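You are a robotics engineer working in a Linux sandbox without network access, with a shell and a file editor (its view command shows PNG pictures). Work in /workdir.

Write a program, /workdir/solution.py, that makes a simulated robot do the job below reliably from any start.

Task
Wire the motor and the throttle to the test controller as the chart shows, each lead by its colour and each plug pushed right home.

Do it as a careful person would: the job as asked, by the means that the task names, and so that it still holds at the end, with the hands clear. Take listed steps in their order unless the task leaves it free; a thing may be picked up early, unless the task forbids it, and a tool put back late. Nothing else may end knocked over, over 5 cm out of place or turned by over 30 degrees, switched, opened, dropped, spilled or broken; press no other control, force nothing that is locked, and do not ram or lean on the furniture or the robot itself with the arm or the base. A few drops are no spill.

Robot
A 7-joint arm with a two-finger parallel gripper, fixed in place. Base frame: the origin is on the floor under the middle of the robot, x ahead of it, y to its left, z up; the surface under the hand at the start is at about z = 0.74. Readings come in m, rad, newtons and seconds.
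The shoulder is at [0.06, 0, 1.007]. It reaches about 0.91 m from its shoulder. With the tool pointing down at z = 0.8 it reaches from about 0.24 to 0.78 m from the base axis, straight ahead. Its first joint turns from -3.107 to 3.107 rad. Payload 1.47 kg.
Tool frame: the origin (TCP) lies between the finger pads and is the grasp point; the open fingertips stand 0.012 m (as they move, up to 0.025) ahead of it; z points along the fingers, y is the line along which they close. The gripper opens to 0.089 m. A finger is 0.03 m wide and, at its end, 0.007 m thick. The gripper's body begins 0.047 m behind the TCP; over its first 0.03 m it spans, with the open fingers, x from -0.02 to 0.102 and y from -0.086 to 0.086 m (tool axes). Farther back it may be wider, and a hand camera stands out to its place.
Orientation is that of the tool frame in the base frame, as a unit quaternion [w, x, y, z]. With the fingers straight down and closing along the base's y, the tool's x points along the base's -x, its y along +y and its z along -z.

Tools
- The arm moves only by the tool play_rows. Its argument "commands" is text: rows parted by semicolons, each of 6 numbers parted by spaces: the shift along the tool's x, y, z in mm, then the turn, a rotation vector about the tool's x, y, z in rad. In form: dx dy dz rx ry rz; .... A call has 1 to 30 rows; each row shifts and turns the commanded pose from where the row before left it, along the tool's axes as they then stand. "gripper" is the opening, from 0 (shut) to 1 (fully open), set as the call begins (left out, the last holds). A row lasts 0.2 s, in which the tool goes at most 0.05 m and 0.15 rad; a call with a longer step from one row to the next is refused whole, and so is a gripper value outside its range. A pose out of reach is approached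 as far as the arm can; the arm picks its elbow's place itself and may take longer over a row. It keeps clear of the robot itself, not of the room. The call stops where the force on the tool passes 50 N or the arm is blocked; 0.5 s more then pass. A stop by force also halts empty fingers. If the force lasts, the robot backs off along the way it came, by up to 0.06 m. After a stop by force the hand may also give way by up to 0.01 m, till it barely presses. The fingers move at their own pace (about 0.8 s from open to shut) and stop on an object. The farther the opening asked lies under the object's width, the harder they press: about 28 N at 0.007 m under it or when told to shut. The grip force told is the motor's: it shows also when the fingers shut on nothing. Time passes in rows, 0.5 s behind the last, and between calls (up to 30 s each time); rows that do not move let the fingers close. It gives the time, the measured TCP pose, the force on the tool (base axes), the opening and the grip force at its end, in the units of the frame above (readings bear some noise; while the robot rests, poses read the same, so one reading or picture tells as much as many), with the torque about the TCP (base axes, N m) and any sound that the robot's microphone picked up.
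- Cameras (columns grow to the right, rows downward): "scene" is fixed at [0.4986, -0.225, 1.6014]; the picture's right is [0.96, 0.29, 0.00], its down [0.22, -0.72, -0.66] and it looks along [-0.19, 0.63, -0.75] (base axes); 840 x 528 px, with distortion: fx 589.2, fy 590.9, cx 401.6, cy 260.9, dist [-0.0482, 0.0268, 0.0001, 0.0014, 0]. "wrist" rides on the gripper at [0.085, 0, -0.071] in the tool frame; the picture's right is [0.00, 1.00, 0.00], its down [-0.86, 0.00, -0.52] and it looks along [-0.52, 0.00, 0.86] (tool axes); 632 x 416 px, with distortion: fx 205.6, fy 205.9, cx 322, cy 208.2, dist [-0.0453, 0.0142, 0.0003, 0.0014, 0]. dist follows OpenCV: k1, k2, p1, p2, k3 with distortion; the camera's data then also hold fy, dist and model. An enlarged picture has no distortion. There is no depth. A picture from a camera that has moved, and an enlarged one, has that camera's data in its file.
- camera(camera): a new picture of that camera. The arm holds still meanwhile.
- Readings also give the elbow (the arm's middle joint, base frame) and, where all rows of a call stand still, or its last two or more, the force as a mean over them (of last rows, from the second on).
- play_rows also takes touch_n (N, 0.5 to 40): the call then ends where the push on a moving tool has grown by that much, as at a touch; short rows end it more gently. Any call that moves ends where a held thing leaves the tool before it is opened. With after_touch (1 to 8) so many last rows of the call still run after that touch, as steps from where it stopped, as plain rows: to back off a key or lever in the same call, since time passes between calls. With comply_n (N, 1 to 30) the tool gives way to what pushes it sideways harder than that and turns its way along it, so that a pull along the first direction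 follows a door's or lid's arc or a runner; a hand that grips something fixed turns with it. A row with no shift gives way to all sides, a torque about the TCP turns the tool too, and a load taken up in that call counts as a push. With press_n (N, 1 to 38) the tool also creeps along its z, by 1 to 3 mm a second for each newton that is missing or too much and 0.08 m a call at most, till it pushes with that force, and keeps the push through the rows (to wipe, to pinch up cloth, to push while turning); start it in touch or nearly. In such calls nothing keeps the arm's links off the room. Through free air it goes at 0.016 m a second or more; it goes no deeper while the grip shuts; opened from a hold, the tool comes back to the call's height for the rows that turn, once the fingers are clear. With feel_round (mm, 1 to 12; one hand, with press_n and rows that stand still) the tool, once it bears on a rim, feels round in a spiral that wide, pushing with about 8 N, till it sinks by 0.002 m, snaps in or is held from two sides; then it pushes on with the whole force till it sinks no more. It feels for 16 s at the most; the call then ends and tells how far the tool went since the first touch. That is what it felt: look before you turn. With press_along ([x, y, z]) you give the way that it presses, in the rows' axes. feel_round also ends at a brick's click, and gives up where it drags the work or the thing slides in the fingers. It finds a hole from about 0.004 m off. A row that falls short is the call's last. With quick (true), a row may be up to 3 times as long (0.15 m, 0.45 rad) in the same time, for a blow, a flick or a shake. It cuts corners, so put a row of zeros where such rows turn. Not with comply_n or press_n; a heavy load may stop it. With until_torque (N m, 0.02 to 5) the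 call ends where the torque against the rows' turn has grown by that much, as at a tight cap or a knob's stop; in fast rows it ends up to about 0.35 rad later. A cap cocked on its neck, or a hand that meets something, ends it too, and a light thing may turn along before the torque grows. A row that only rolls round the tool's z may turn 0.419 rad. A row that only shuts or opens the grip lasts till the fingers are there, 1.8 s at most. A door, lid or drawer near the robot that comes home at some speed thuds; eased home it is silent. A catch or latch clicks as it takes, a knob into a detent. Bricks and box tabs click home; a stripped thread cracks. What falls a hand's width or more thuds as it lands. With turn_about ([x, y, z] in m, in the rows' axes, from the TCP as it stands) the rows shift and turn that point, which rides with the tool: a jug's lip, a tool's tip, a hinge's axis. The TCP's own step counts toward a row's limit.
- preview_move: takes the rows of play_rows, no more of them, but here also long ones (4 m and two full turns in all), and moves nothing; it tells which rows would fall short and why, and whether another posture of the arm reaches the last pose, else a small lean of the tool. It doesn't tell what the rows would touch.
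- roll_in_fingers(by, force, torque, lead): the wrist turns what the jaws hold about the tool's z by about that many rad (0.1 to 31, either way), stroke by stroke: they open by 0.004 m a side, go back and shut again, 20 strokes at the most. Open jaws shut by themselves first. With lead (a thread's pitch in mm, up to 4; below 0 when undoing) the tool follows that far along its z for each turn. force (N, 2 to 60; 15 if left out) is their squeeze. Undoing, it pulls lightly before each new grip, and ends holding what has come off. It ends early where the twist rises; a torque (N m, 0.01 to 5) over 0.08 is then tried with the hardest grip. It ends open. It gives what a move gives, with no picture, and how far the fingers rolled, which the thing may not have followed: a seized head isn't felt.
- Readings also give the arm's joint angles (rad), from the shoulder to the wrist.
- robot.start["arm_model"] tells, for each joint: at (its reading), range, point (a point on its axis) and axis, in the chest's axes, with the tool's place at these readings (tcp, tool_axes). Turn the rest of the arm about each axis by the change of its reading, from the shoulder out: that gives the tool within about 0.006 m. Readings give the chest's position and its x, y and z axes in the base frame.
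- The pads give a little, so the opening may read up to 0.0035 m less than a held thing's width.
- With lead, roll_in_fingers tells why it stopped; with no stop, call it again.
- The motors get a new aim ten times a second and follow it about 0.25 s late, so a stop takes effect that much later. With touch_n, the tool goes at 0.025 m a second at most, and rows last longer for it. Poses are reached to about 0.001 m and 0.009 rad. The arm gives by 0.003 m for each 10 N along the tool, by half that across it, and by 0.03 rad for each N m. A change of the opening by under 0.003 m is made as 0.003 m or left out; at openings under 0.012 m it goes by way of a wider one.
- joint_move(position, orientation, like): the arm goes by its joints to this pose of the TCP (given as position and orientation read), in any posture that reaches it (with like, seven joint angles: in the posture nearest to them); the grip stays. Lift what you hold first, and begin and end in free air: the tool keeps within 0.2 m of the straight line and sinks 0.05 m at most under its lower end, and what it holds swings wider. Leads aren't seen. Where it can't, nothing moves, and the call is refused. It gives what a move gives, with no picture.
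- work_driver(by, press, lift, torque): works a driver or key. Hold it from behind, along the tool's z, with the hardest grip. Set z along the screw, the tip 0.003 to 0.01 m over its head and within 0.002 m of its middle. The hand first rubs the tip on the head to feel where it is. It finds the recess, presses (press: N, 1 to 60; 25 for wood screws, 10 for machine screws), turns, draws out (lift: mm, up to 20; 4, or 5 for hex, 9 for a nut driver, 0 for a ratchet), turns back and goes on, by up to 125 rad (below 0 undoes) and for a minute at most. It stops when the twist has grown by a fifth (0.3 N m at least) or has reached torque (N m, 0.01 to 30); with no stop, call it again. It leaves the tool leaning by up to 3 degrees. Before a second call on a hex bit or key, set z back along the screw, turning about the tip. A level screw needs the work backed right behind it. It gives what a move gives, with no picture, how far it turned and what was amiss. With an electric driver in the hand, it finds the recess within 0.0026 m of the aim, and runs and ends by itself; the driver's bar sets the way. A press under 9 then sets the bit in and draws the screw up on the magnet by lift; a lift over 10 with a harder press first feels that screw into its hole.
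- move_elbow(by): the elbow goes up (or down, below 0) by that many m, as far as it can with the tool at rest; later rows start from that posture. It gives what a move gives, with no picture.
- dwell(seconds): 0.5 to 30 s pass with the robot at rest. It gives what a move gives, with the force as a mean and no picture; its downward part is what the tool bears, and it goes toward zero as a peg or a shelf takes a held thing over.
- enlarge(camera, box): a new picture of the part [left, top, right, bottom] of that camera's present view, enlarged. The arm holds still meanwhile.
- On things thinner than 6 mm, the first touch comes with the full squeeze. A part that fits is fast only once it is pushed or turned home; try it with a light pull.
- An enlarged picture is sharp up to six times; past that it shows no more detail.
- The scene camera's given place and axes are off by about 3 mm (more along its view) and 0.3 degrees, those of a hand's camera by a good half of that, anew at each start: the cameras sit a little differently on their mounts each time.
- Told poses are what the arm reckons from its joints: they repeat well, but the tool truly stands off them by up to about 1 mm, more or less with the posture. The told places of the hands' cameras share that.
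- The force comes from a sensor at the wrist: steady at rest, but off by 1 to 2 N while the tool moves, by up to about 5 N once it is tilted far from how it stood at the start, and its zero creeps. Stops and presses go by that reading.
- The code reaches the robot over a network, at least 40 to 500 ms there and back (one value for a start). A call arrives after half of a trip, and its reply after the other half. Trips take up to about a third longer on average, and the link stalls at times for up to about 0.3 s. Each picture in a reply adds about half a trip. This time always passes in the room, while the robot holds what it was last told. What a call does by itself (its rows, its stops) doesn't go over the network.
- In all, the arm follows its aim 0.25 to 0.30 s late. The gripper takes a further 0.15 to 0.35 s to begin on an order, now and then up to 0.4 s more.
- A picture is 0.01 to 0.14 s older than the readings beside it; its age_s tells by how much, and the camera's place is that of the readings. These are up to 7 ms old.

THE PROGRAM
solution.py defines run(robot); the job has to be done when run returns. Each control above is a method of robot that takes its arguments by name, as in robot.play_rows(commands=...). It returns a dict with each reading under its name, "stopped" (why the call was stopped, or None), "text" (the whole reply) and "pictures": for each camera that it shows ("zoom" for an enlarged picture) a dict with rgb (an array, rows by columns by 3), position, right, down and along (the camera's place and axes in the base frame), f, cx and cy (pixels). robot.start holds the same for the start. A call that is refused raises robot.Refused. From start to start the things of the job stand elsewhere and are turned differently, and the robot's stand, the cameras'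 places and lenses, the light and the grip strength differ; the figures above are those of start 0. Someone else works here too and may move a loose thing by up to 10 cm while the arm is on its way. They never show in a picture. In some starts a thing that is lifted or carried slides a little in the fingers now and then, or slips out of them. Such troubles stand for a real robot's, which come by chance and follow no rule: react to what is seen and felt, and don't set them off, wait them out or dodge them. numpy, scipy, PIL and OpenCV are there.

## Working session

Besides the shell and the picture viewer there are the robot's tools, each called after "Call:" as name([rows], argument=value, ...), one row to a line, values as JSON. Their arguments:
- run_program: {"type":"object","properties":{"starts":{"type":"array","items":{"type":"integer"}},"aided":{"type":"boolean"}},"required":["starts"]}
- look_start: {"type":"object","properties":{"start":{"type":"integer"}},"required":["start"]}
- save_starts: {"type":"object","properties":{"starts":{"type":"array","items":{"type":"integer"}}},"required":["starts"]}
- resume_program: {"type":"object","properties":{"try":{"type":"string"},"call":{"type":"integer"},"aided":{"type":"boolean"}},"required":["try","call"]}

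Start 0 reads:
time_s: 0.0
position: [0.2256, 0.4825, 1.0543]
orientation: [0.0, 0.0, 1.0, 0.0]
wrist_force: [0.0, 0.0, 0.0]
torque: [0.0, 0.0, 0.0]
grip_width: 0.0888
grasp_force: 0.1
joint angles: [1.232, 0.106, 0.009, 1.665, -0.002, 1.372, -1.901]
elbow: [0.0871, 0.0788, 1.2931]
chest position: [-0.0, -0.0001, 1.0069]
chest axes: [[1.0, 0.0004, 0.0], [-0.0004, 1.0, 0.0], [0.0, 0.0, 1.0]]
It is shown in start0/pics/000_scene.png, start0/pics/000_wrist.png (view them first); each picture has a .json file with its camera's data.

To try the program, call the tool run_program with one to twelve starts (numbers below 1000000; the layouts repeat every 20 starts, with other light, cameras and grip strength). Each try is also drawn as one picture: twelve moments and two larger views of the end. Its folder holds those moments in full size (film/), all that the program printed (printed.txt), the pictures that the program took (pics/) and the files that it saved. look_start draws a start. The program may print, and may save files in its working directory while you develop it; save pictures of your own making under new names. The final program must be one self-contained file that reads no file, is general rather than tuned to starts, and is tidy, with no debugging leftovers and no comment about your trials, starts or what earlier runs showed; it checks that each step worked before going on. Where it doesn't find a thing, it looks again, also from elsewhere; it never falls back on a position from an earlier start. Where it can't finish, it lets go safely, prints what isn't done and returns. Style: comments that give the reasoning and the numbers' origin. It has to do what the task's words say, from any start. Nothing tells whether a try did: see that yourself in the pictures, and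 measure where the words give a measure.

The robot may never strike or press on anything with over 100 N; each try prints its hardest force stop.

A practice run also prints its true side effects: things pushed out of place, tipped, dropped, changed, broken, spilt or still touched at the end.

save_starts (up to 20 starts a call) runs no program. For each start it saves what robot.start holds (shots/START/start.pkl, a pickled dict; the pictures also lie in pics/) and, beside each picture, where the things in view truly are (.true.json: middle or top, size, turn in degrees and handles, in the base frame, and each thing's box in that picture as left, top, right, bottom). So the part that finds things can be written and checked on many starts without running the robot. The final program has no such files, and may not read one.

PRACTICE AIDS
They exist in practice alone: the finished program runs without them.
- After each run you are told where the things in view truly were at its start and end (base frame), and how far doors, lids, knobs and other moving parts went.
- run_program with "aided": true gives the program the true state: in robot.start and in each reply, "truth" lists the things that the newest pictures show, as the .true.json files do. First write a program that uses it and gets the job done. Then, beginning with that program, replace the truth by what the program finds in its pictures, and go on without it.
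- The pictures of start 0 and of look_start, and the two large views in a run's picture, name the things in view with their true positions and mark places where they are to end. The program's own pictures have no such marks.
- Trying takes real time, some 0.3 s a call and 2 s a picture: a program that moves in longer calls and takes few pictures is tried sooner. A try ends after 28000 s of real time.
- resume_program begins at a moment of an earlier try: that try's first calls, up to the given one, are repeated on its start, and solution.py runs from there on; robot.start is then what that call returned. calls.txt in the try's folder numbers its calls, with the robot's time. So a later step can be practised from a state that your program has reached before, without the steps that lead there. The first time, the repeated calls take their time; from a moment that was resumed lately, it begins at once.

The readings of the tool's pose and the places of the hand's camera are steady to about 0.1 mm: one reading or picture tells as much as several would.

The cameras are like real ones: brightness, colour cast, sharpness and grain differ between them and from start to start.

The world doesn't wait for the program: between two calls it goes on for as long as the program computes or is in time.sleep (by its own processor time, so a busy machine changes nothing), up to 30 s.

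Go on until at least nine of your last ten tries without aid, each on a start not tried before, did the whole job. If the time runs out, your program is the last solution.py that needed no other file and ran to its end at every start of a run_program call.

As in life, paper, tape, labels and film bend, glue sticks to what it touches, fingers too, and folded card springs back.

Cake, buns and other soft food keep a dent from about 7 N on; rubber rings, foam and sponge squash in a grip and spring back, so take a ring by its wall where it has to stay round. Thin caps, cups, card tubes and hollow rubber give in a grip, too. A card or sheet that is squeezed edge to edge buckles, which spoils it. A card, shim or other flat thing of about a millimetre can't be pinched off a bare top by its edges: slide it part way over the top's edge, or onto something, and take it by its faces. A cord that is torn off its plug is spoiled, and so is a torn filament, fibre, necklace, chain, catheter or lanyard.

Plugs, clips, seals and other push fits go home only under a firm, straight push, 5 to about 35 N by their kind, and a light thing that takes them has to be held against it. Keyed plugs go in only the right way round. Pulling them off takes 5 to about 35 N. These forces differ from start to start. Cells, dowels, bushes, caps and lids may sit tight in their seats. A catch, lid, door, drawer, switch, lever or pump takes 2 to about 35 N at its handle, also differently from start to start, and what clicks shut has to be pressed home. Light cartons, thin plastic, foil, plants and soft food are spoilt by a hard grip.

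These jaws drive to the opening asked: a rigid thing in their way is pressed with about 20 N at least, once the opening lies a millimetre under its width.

```bash
cd /workdir; ls -laR . | head -50; cat start0/pics/*.json; nproc; free -g; python3 -c "import cv2, scipy, numpy; print(cv2.__version__, scipy.__version__, numpy.__version__)"
```

```text
.:
total 16
drwxr-xr-x  4 agent agent 4096 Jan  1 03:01 .
drwxr-xr-x 22 root  root  4096 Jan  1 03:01 ..
drwxr-xr-x  2 agent agent 4096 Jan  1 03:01 pics
drwxr-xr-x  3 agent agent 4096 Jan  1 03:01 start0

./pics:
total 8
drwxr-xr-x 2 agent agent 4096 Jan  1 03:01 .
drwxr-xr-x 4 agent agent 4096 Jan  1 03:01 ..

./start0:
total 12
drwxr-xr-x 3 agent agent 4096 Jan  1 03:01 .
drwxr-xr-x 4 agent agent 4096 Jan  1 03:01 ..
drwxr-xr-x 2 agent agent 4096 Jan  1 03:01 pics

./start0/pics:
total 1012
drwxr-xr-x 2 agent agent   4096 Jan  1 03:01 .
drwxr-xr-x 3 agent agent   4096 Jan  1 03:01 ..
-rw-r--r-- 1 agent agent    275 Jan  1  1970 000_scene.json
-rw-r--r-- 1 agent agent 653720 Jan  1  1970 000_scene.png
-rw-r--r-- 1 agent agent    274 Jan  1  1970 000_wrist.json
-rw-r--r-- 1 agent agent 361882 Jan  1  1970 000_wrist.png
{"position": [0.4986, -0.225, 1.6014], "right": [0.9559, 0.2938, 0.0], "down": [0.2209, -0.7187, -0.6592], "along": [-0.1937, 0.6301, -0.7519], "f": 589.2, "cx": 401.6, "cy": 260.9, "fy": 590.9, "dist": [-0.0482, 0.0268, 0.0001, 0.0014, 0], "model": "radial", "age_s": 0.103}{"position": [0.1397, 0.4832, 1.125], "right": [-0.0005, 1.0, -0.0007], "down": [0.8564, 0.0007, 0.5163], "along": [0.5163, -0.0004, -0.8564], "f": 205.6, "cx": 322.0, "cy": 208.2, "fy": 205.9, "dist": [-0.0453, 0.0142, 0.0003, 0.0014, 0], "model": "radial", "age_s": 0.037}2
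               total        used        free      shared  buff/cache   available
Mem:               3           0           3           0           0           3
Swap:              0           0           0
4.12.0 1.16.1 2.3.5
```

View /workdir/start0/pics/000_scene.png

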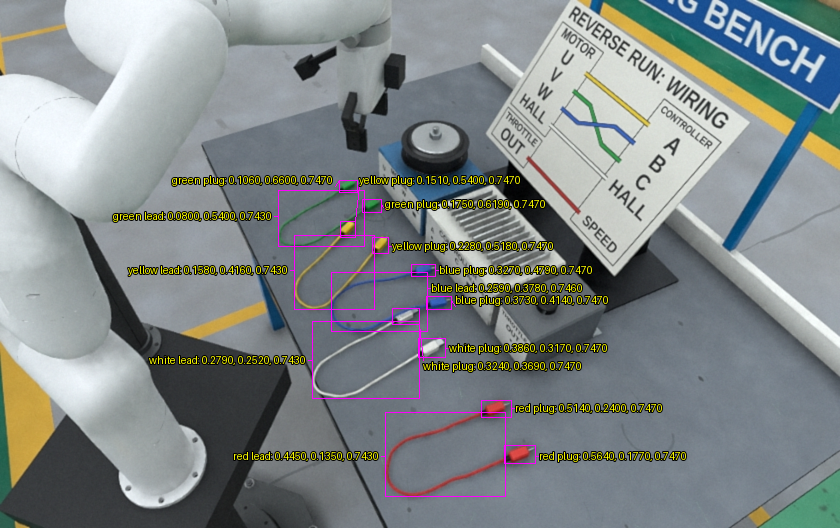

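View /workdir/start0/pics/000_wrist.png

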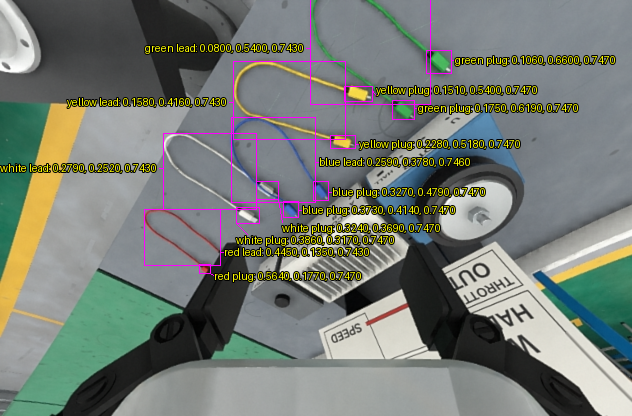

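Call:
save_starts(starts=[0,1,2,3,4,5,6,7,8,9,10,11,12,13,14,15,16,17,18,19])

```text
shots/0: start.pkl, pics/000_scene.true.json, pics/000_wrist.true.json
shots/1: start.pkl, pics/000_scene.true.json, pics/000_wrist.true.json
shots/2: start.pkl, pics/000_scene.true.json, pics/000_wrist.true.json
shots/3: start.pkl, pics/000_scene.true.json, pics/000_wrist.true.json
shots/4: start.pkl, pics/000_scene.true.json, pics/000_wrist.true.json
shots/5: start.pkl, pics/000_scene.true.json, pics/000_wrist.true.json
shots/6: start.pkl, pics/000_scene.true.json, pics/000_wrist.true.json
shots/7: start.pkl, pics/000_scene.true.json, pics/000_wrist.true.json
shots/8: start.pkl, pics/000_scene.true.json, pics/000_wrist.true.json
shots/9: start.pkl, pics/000_scene.true.json, pics/000_wrist.true.json
shots/10: start.pkl, pics/000_scene.true.json, pics/000_wrist.true.json
shots/11: start.pkl, pics/000_scene.true.json, pics/000_wrist.true.json
shots/12: start.pkl, pics/000_scene.true.json, pics/000_wrist.true.json
shots/13: start.pkl, pics/000_scene.true.json, pics/000_wrist.true.json
shots/14: start.pkl, pics/000_scene.true.json, pics/000_wrist.true.json
shots/15: start.pkl, pics/000_scene.true.json, pics/000_wrist.true.json
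shots/16: start.pkl, pics/000_scene.true.json, pics/000_wrist.true.json
shots/17: start.pkl, pics/000_scene.true.json, pics/000_wrist.true.json
shots/18: start.pkl, pics/000_scene.true.json, pics/000_wrist.true.json
shots/19: start.pkl, pics/000_scene.true.json, pics/000_wrist.true.json
```

```bash
cd /workdir; ls -R shots/0; cat shots/0/pics/000_scene.true.json; python3 -c "
import pickle
d=pickle.load(open('shots/0/start.pkl','rb'))
for k,v in d.items():
    if k=='pictures':
        for c,p in v.items():
            print(c,{a:(b.shape if a=='rgb' else b) for a,b in p.items()})
    else: print(k,v)
"
```

```text
shots/0:
pics
start.pkl

shots/0/pics:
000_scene.json
000_scene.png
000_scene.true.json
000_wrist.json
000_wrist.png
000_wrist.true.json
{"time_s": 0.0, "things": [{"name": "yellow lead", "centre": [0.158, 0.416, 0.743], "corners": [[0.222, 0.497, 0.747], [0.145, 0.519, 0.747], [0.117, 0.359, 0.742], [0.166, 0.34, 0.742]], "top_z": 0.747, "box": [294, 235, 374, 309]}, {"name": "yellow plug", "centre": [0.151, 0.54, 0.747], "size": [0.015, 0.014, 0.048], "yaw": -16.0, "tilt": 90, "foot_top_z": [0.74, 0.754], "box": [340, 221, 355, 237]}, {"name": "yellow plug", "centre": [0.228, 0.518, 0.747], "size": [0.015, 0.014, 0.048], "yaw": -16.0, "tilt": 90, "foot_top_z": [0.74, 0.754], "box": [372, 237, 388, 253]}, {"name": "green lead", "centre": [0.08, 0.54, 0.743], "corners": [[0.163, 0.6, 0.747], [0.095, 0.642, 0.747], [0.022, 0.49, 0.742], [0.075, 0.472, 0.742]], "top_z": 0.747, "box": [278, 190, 364, 246]}, {"name": "green plug", "centre": [0.106, 0.66, 0.747], "size": [0.015, 0.014, 0.048], "yaw": -31.0, "tilt": 90, "foot_top_z": [0.74, 0.754], "box": [339, 180, 357, 192]}, {"name": "green plug", "centre": [0.175, 0.619, 0.747], "size": [0.015, 0.014, 0.048],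 "yaw": -31.0, "tilt": 90, "foot_top_z": [0.74, 0.754], "box": [362, 199, 381, 212]}, {"name": "blue lead", "centre": [0.259, 0.378, 0.746], "corners": [[0.309, 0.467, 0.747], [0.19, 0.371, 0.743], [0.229, 0.315, 0.742], [0.355, 0.402, 0.747]], "top_z": 0.758, "box": [331, 272, 427, 331]}, {"name": "blue plug", "centre": [0.327, 0.479, 0.747], "size": [0.015, 0.014, 0.048], "yaw": -55.0, "tilt": 90, "foot_top_z": [0.74, 0.754], "box": [411, 264, 435, 276]}, {"name": "blue plug", "centre": [0.373, 0.414, 0.747], "size": [0.015, 0.014, 0.048], "yaw": -55.0, "tilt": 90, "foot_top_z": [0.74, 0.754], "box": [426, 296, 451, 309]}, {"name": "white lead", "centre": [0.279, 0.252, 0.743], "corners": [[0.371, 0.299, 0.747], [0.309, 0.351, 0.747], [0.215, 0.211, 0.742], [0.264, 0.186, 0.742]], "top_z": 0.747, "box": [312, 321, 419, 398]}, {"name": "white plug", "centre": [0.324, 0.369, 0.747], "size": [0.015, 0.014, 0.051], "yaw": -40.0, "tilt": 90, "foot_top_z": [0.74, 0.754], "box": [392, 308, 419, 324]}, {"name": "white plug", "centre": [0.386, 0.317, 0.747], "size": [0.015, 0.014, 0.051], "yaw": -40.0, "tilt": 90, "foot_top_z": [0.74, 0.754], "box": [418, 338, 445, 357]}, {"name": "red lead", "centre": [0.445, 0.135, 0.743], "corners": [[0.496, 0.225, 0.747], [0.378, 0.122, 0.742], [0.407, 0.07, 0.742], [0.545, 0.162, 0.747]], "top_z": 0.747, "box": [385, 412, 505, 496]}, {"name": "red plug", "centre": [0.514, 0.24, 0.747], "size": [0.015, 0.014, 0.052], "yaw": -52.0, "tilt": 90, "foot_top_z": [0.74, 0.754], "box": [481, 400, 511, 417]}, {"name": "red plug", "centre": [0.564, 0.177, 0.747], "size": [0.015, 0.014, 0.052], "yaw": -52.0, "tilt": 90, "foot_top_z": [0.74, 0.754], "box": [504, 445, 535, 463]}]}stopped None
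text time_s: 0.0
position: [0.2256, 0.4825, 1.0543]
orientation: [0.0, 0.0, 1.0, 0.0]
wrist_force: [0.0, 0.0, 0.0]
torque: [0.0, 0.0, 0.0]
grip_width: 0.0888
grasp_force: 0.1
joint angles: [1.232, 0.106, 0.009, 1.665, -0.002, 1.372, -1.901]
elbow: [0.0871, 0.0788, 1.2931]
chest position: [-0.0, -0.0001, 1.0069]
chest axes: [[1.0, 0.0004, 0.0], [-0.0004, 1.0, 0.0], [0.0, 0.0, 1.0]]
time_s 0.0
position [0.2256, 0.4825, 1.0543]
orientation [0.0, 0.0, 1.0, 0.0]
wrist_force [0.0, 0.0, 0.0]
torque [0.0, 0.0, 0.0]
grip_width 0.0888
grasp_force 0.1
joint angles [1.232, 0.106, 0.009, 1.665, -0.002, 1.372, -1.901]
elbow [0.0871, 0.0788, 1.2931]
chest position [-0.0, -0.0001, 1.0069]
chest axes [[1.0, 0.0004, 0.0], [-0.0004, 1.0, 0.0], [0.0, 0.0, 1.0]]
scene {'position': array([ 0.4986, -0.225 ,  1.6014]), 'right': array([0.9559, 0.2938, 0.    ]), 'down': array([ 0.2209, -0.7187, -0.6592]), 'along': array([-0.1937,  0.6301, -0.7519]), 'f': 589.2, 'cx': 401.6, 'cy': 260.9, 'fy': 590.9, 'dist': array([-0.0482,  0.0268,  0.0001,  0.0014,  0.    ]), 'model': 'radial', 'age_s': 0.103, 'rgb': (528, 840, 3)}
wrist {'position': array([0.1397, 0.4832, 1.125 ]), 'right': array([-5.e-04,  1.e+00, -7.e-04]), 'down': array([8.564e-01, 7.000e-04, 5.163e-01]), 'along': array([ 5.163e-01, -4.000e-04, -8.564e-01]), 'f': 205.6, 'cx': 322.0, 'cy': 208.2, 'fy': 205.9, 'dist': array([-0.0453,  0.0142,  0.0003,  0.0014,  0.    ]), 'model': 'radial', 'age_s': 0.037, 'rgb': (416, 632, 3)}
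arm_model {'at': [1.23203, 0.10594, 0.0082, 1.66435, -0.00105, 1.37131, -1.90136], 'range': [[-3.05433, 3.05433], [-2.02458, 2.05949], [-3.05433, 3.05433], [-0.05236, 3.15905], [-3.05433, 3.05433], [-1.65806, 3.10669], [-3.05433, 3.05433]], 'point': [[0.06, 0.0, 0.0], [0.06, 0.0, 0.0], [0.0703, 0.0292, 0.2914], [0.0872, 0.0786, 0.2858], [0.2012, 0.4107, 0.2939], [0.2012, 0.4107, 0.2939], [0.2259, 0.4826, 0.1969]], 'axis': [[0.0, 0.0, 1.0], [-0.9432, 0.3323, 0.0], [0.0352, 0.0998, 0.9944], [-0.9459, 0.3246, 0.0009], [0.318, 0.9272, -0.1982], [-0.9459, 0.3243, -0.0002], [0.0002, -0.0001, -1.0]], 'slides': [False, False, False, False, False, False, False], 'tcp': [0.2259, 0.4825, 0.0471], 'tool_axes': [[-1.0, -0.0003, -0.0002], [-0.0003, 1.0, -0.0001], [0.0002, -0.0001, -1.0]]}
```

```bash
cd /workdir; mkdir -p tmp; python3 -c "
import pickle, numpy as np, cv2
ims=[]
for s in range(20):
    d=pickle.load(open(f'shots/{s}/start.pkl','rb'))
    im=d['scene']['rgb'] if 'scene' in d else d['pictures']['scene']['rgb']
    im=im[:,:,::-1].copy()
    cv2.putText(im,str(s),(10,40),0,1.2,(0,0,255),3)
    ims.append(im)
    p=d['pictures']['scene']
    print(s,d['position'],d['orientation'],d['chest position'],p['position'],p['along'],p['f'], d['pictures']['wrist']['f'])
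for k in range(5):
    a=ims[4*k:4*k+4]
    cv2.imwrite(f'tmp/m{k}.png',np.vstack([np.hstack(a[:2]),np.hstack(a[2:])]))
"
```

```text
0 [0.2256, 0.4825, 1.0543] [0.0, 0.0, 1.0, 0.0] [-0.0, -0.0001, 1.0069] [ 0.4986 -0.225   1.6014] [-0.1937  0.6301 -0.7519] 589.2 205.6
1 [0.1413, 0.4114, 1.0484] [0.0, -0.001, 1.0, 0.0] [0.0002, 0.0001, 1.0069] [ 0.3499 -0.5922  1.1324] [ 0.1102  0.9618 -0.2504] 685.6 205.6
2 [0.293, 0.3206, 1.0499] [0.0, 0.001, 1.0, 0.001] [-0.0002, 0.0001, 1.0071] [ 0.2013 -0.7217  1.1174] [ 0.3076  0.9088 -0.282 ] 609.7 205.6
3 [0.2601, 0.4406, 1.0697] [0.0, 0.0, 1.0, 0.0] [0.0001, -0.0, 1.007] [ 0.751  -0.2905  1.8954] [-0.2084  0.5278 -0.8234] 685.6 205.6
4 [0.3986, 0.3552, 1.034] [-0.001, -0.001, 1.0, 0.0] [0.0001, 0.0001, 1.007] [-0.3728  0.4535  1.9023] [ 0.6304 -0.0388 -0.7753] 675.1 205.6
5 [0.4703, 0.0756, 1.0778] [0.0, 0.0, 1.0, -0.001] [0.0, 0.0002, 1.0068] [ 0.8233 -0.5056  1.1135] [-0.3196  0.909  -0.2676] 631.4 205.6
6 [0.2138, 0.3085, 1.0666] [0.0, 0.0, 1.0, 0.0] [-0.0003, -0.0, 1.0069] [ 0.7712 -0.3912  1.6762] [-0.3443  0.6722 -0.6554] 685.6 205.6
7 [0.4424, 0.1502, 1.1252] [0.002, 0.0, 1.0, 0.001] [0.0, 0.0001, 1.007] [-0.1878  0.4389  1.7005] [ 0.4907 -0.0821 -0.8675] 442.8 205.6
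8 [0.2407, 0.4706, 1.1196] [0.0, 0.0, 1.0, 0.0] [0.0002, -0.0, 1.0068] [-0.2335  0.2312  1.4161] [ 0.814   0.1369 -0.5645] 617.9 205.6
9 [0.2955, 0.4163, 1.0778] [-0.002, 0.002, 1.0, 0.0] [0.0001, -0.0001, 1.007] [ 0.4949 -0.2546  1.573 ] [-0.0354  0.6574 -0.7527] 583.2 205.6
10 [0.1325, 0.4538, 1.0591] [0.0, 0.0, 1.0, 0.0] [0.0001, 0.0001, 1.0069] [ 0.438  -0.2757  1.4839] [-0.0729  0.7492 -0.6583] 576.3 205.6
11 [-0.034, 0.4374, 1.1348] [0.0, -0.001, 1.0, 0.0] [0.0001, 0.0001, 1.0071] [ 0.5195 -0.4891  1.1311] [-0.1932  0.9428 -0.2717] 665.6 205.6
12 [0.3852, 0.0696, 1.0791] [0.001, -0.001, 1.0, 0.0] [0.0001, 0.0001, 1.007] [-0.4214  0.4659  1.9334] [ 0.5658 -0.0738 -0.8212] 685.6 205.6
13 [0.4219, 0.3273, 1.0278] [0.0, 0.0, 1.0, 0.0] [0.0001, -0.0002, 1.0069] [ 0.4608 -0.3982  1.4636] [-0.0138  0.8035 -0.5951] 652.1 205.6
14 [0.4017, 0.1621, 1.0512] [0.0, -0.001, 1.0, 0.0] [-0.0001, -0.0, 1.0071] [-0.2606  0.4525  1.4936] [ 0.7205 -0.1738 -0.6713] 560.5 205.6
15 [0.1378, 0.3834, 1.1014] [-0.001, 0.0, 1.0, -0.001] [-0.0001, 0.0, 1.0072] [ 0.4901 -0.2808  1.5053] [-0.1674  0.6904 -0.7038] 585.1 205.6
16 [0.1741, 0.3479, 1.0535] [0.0, 0.0, 1.0, 0.0] [0.0001, 0.0, 1.0072] [ 0.5282 -0.5082  1.0919] [-0.1868  0.953  -0.2385] 649.1 205.6
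17 [0.173, 0.325, 1.0961] [0.0, 0.0, 1.0, 0.0] [-0.0002, 0.0, 1.0069] [-0.7352  0.5842  1.6718] [ 0.7788 -0.1404 -0.6114] 685.6 205.6
18 [0.2869, -0.3074, 1.0788] [0.0, 0.0, 1.0, 0.0] [0.0002, -0.0001, 1.007] [-0.1018  0.823   1.656 ] [ 0.4169 -0.682  -0.601 ] 685.6 205.6
19 [0.3687, 0.3864, 1.1138] [0.0, -0.001, 1.0, 0.0] [0.0002, -0.0, 1.0068] [ 0.6539 -0.4042  1.4943] [-0.1059  0.7704 -0.6287] 621.3 205.6
```

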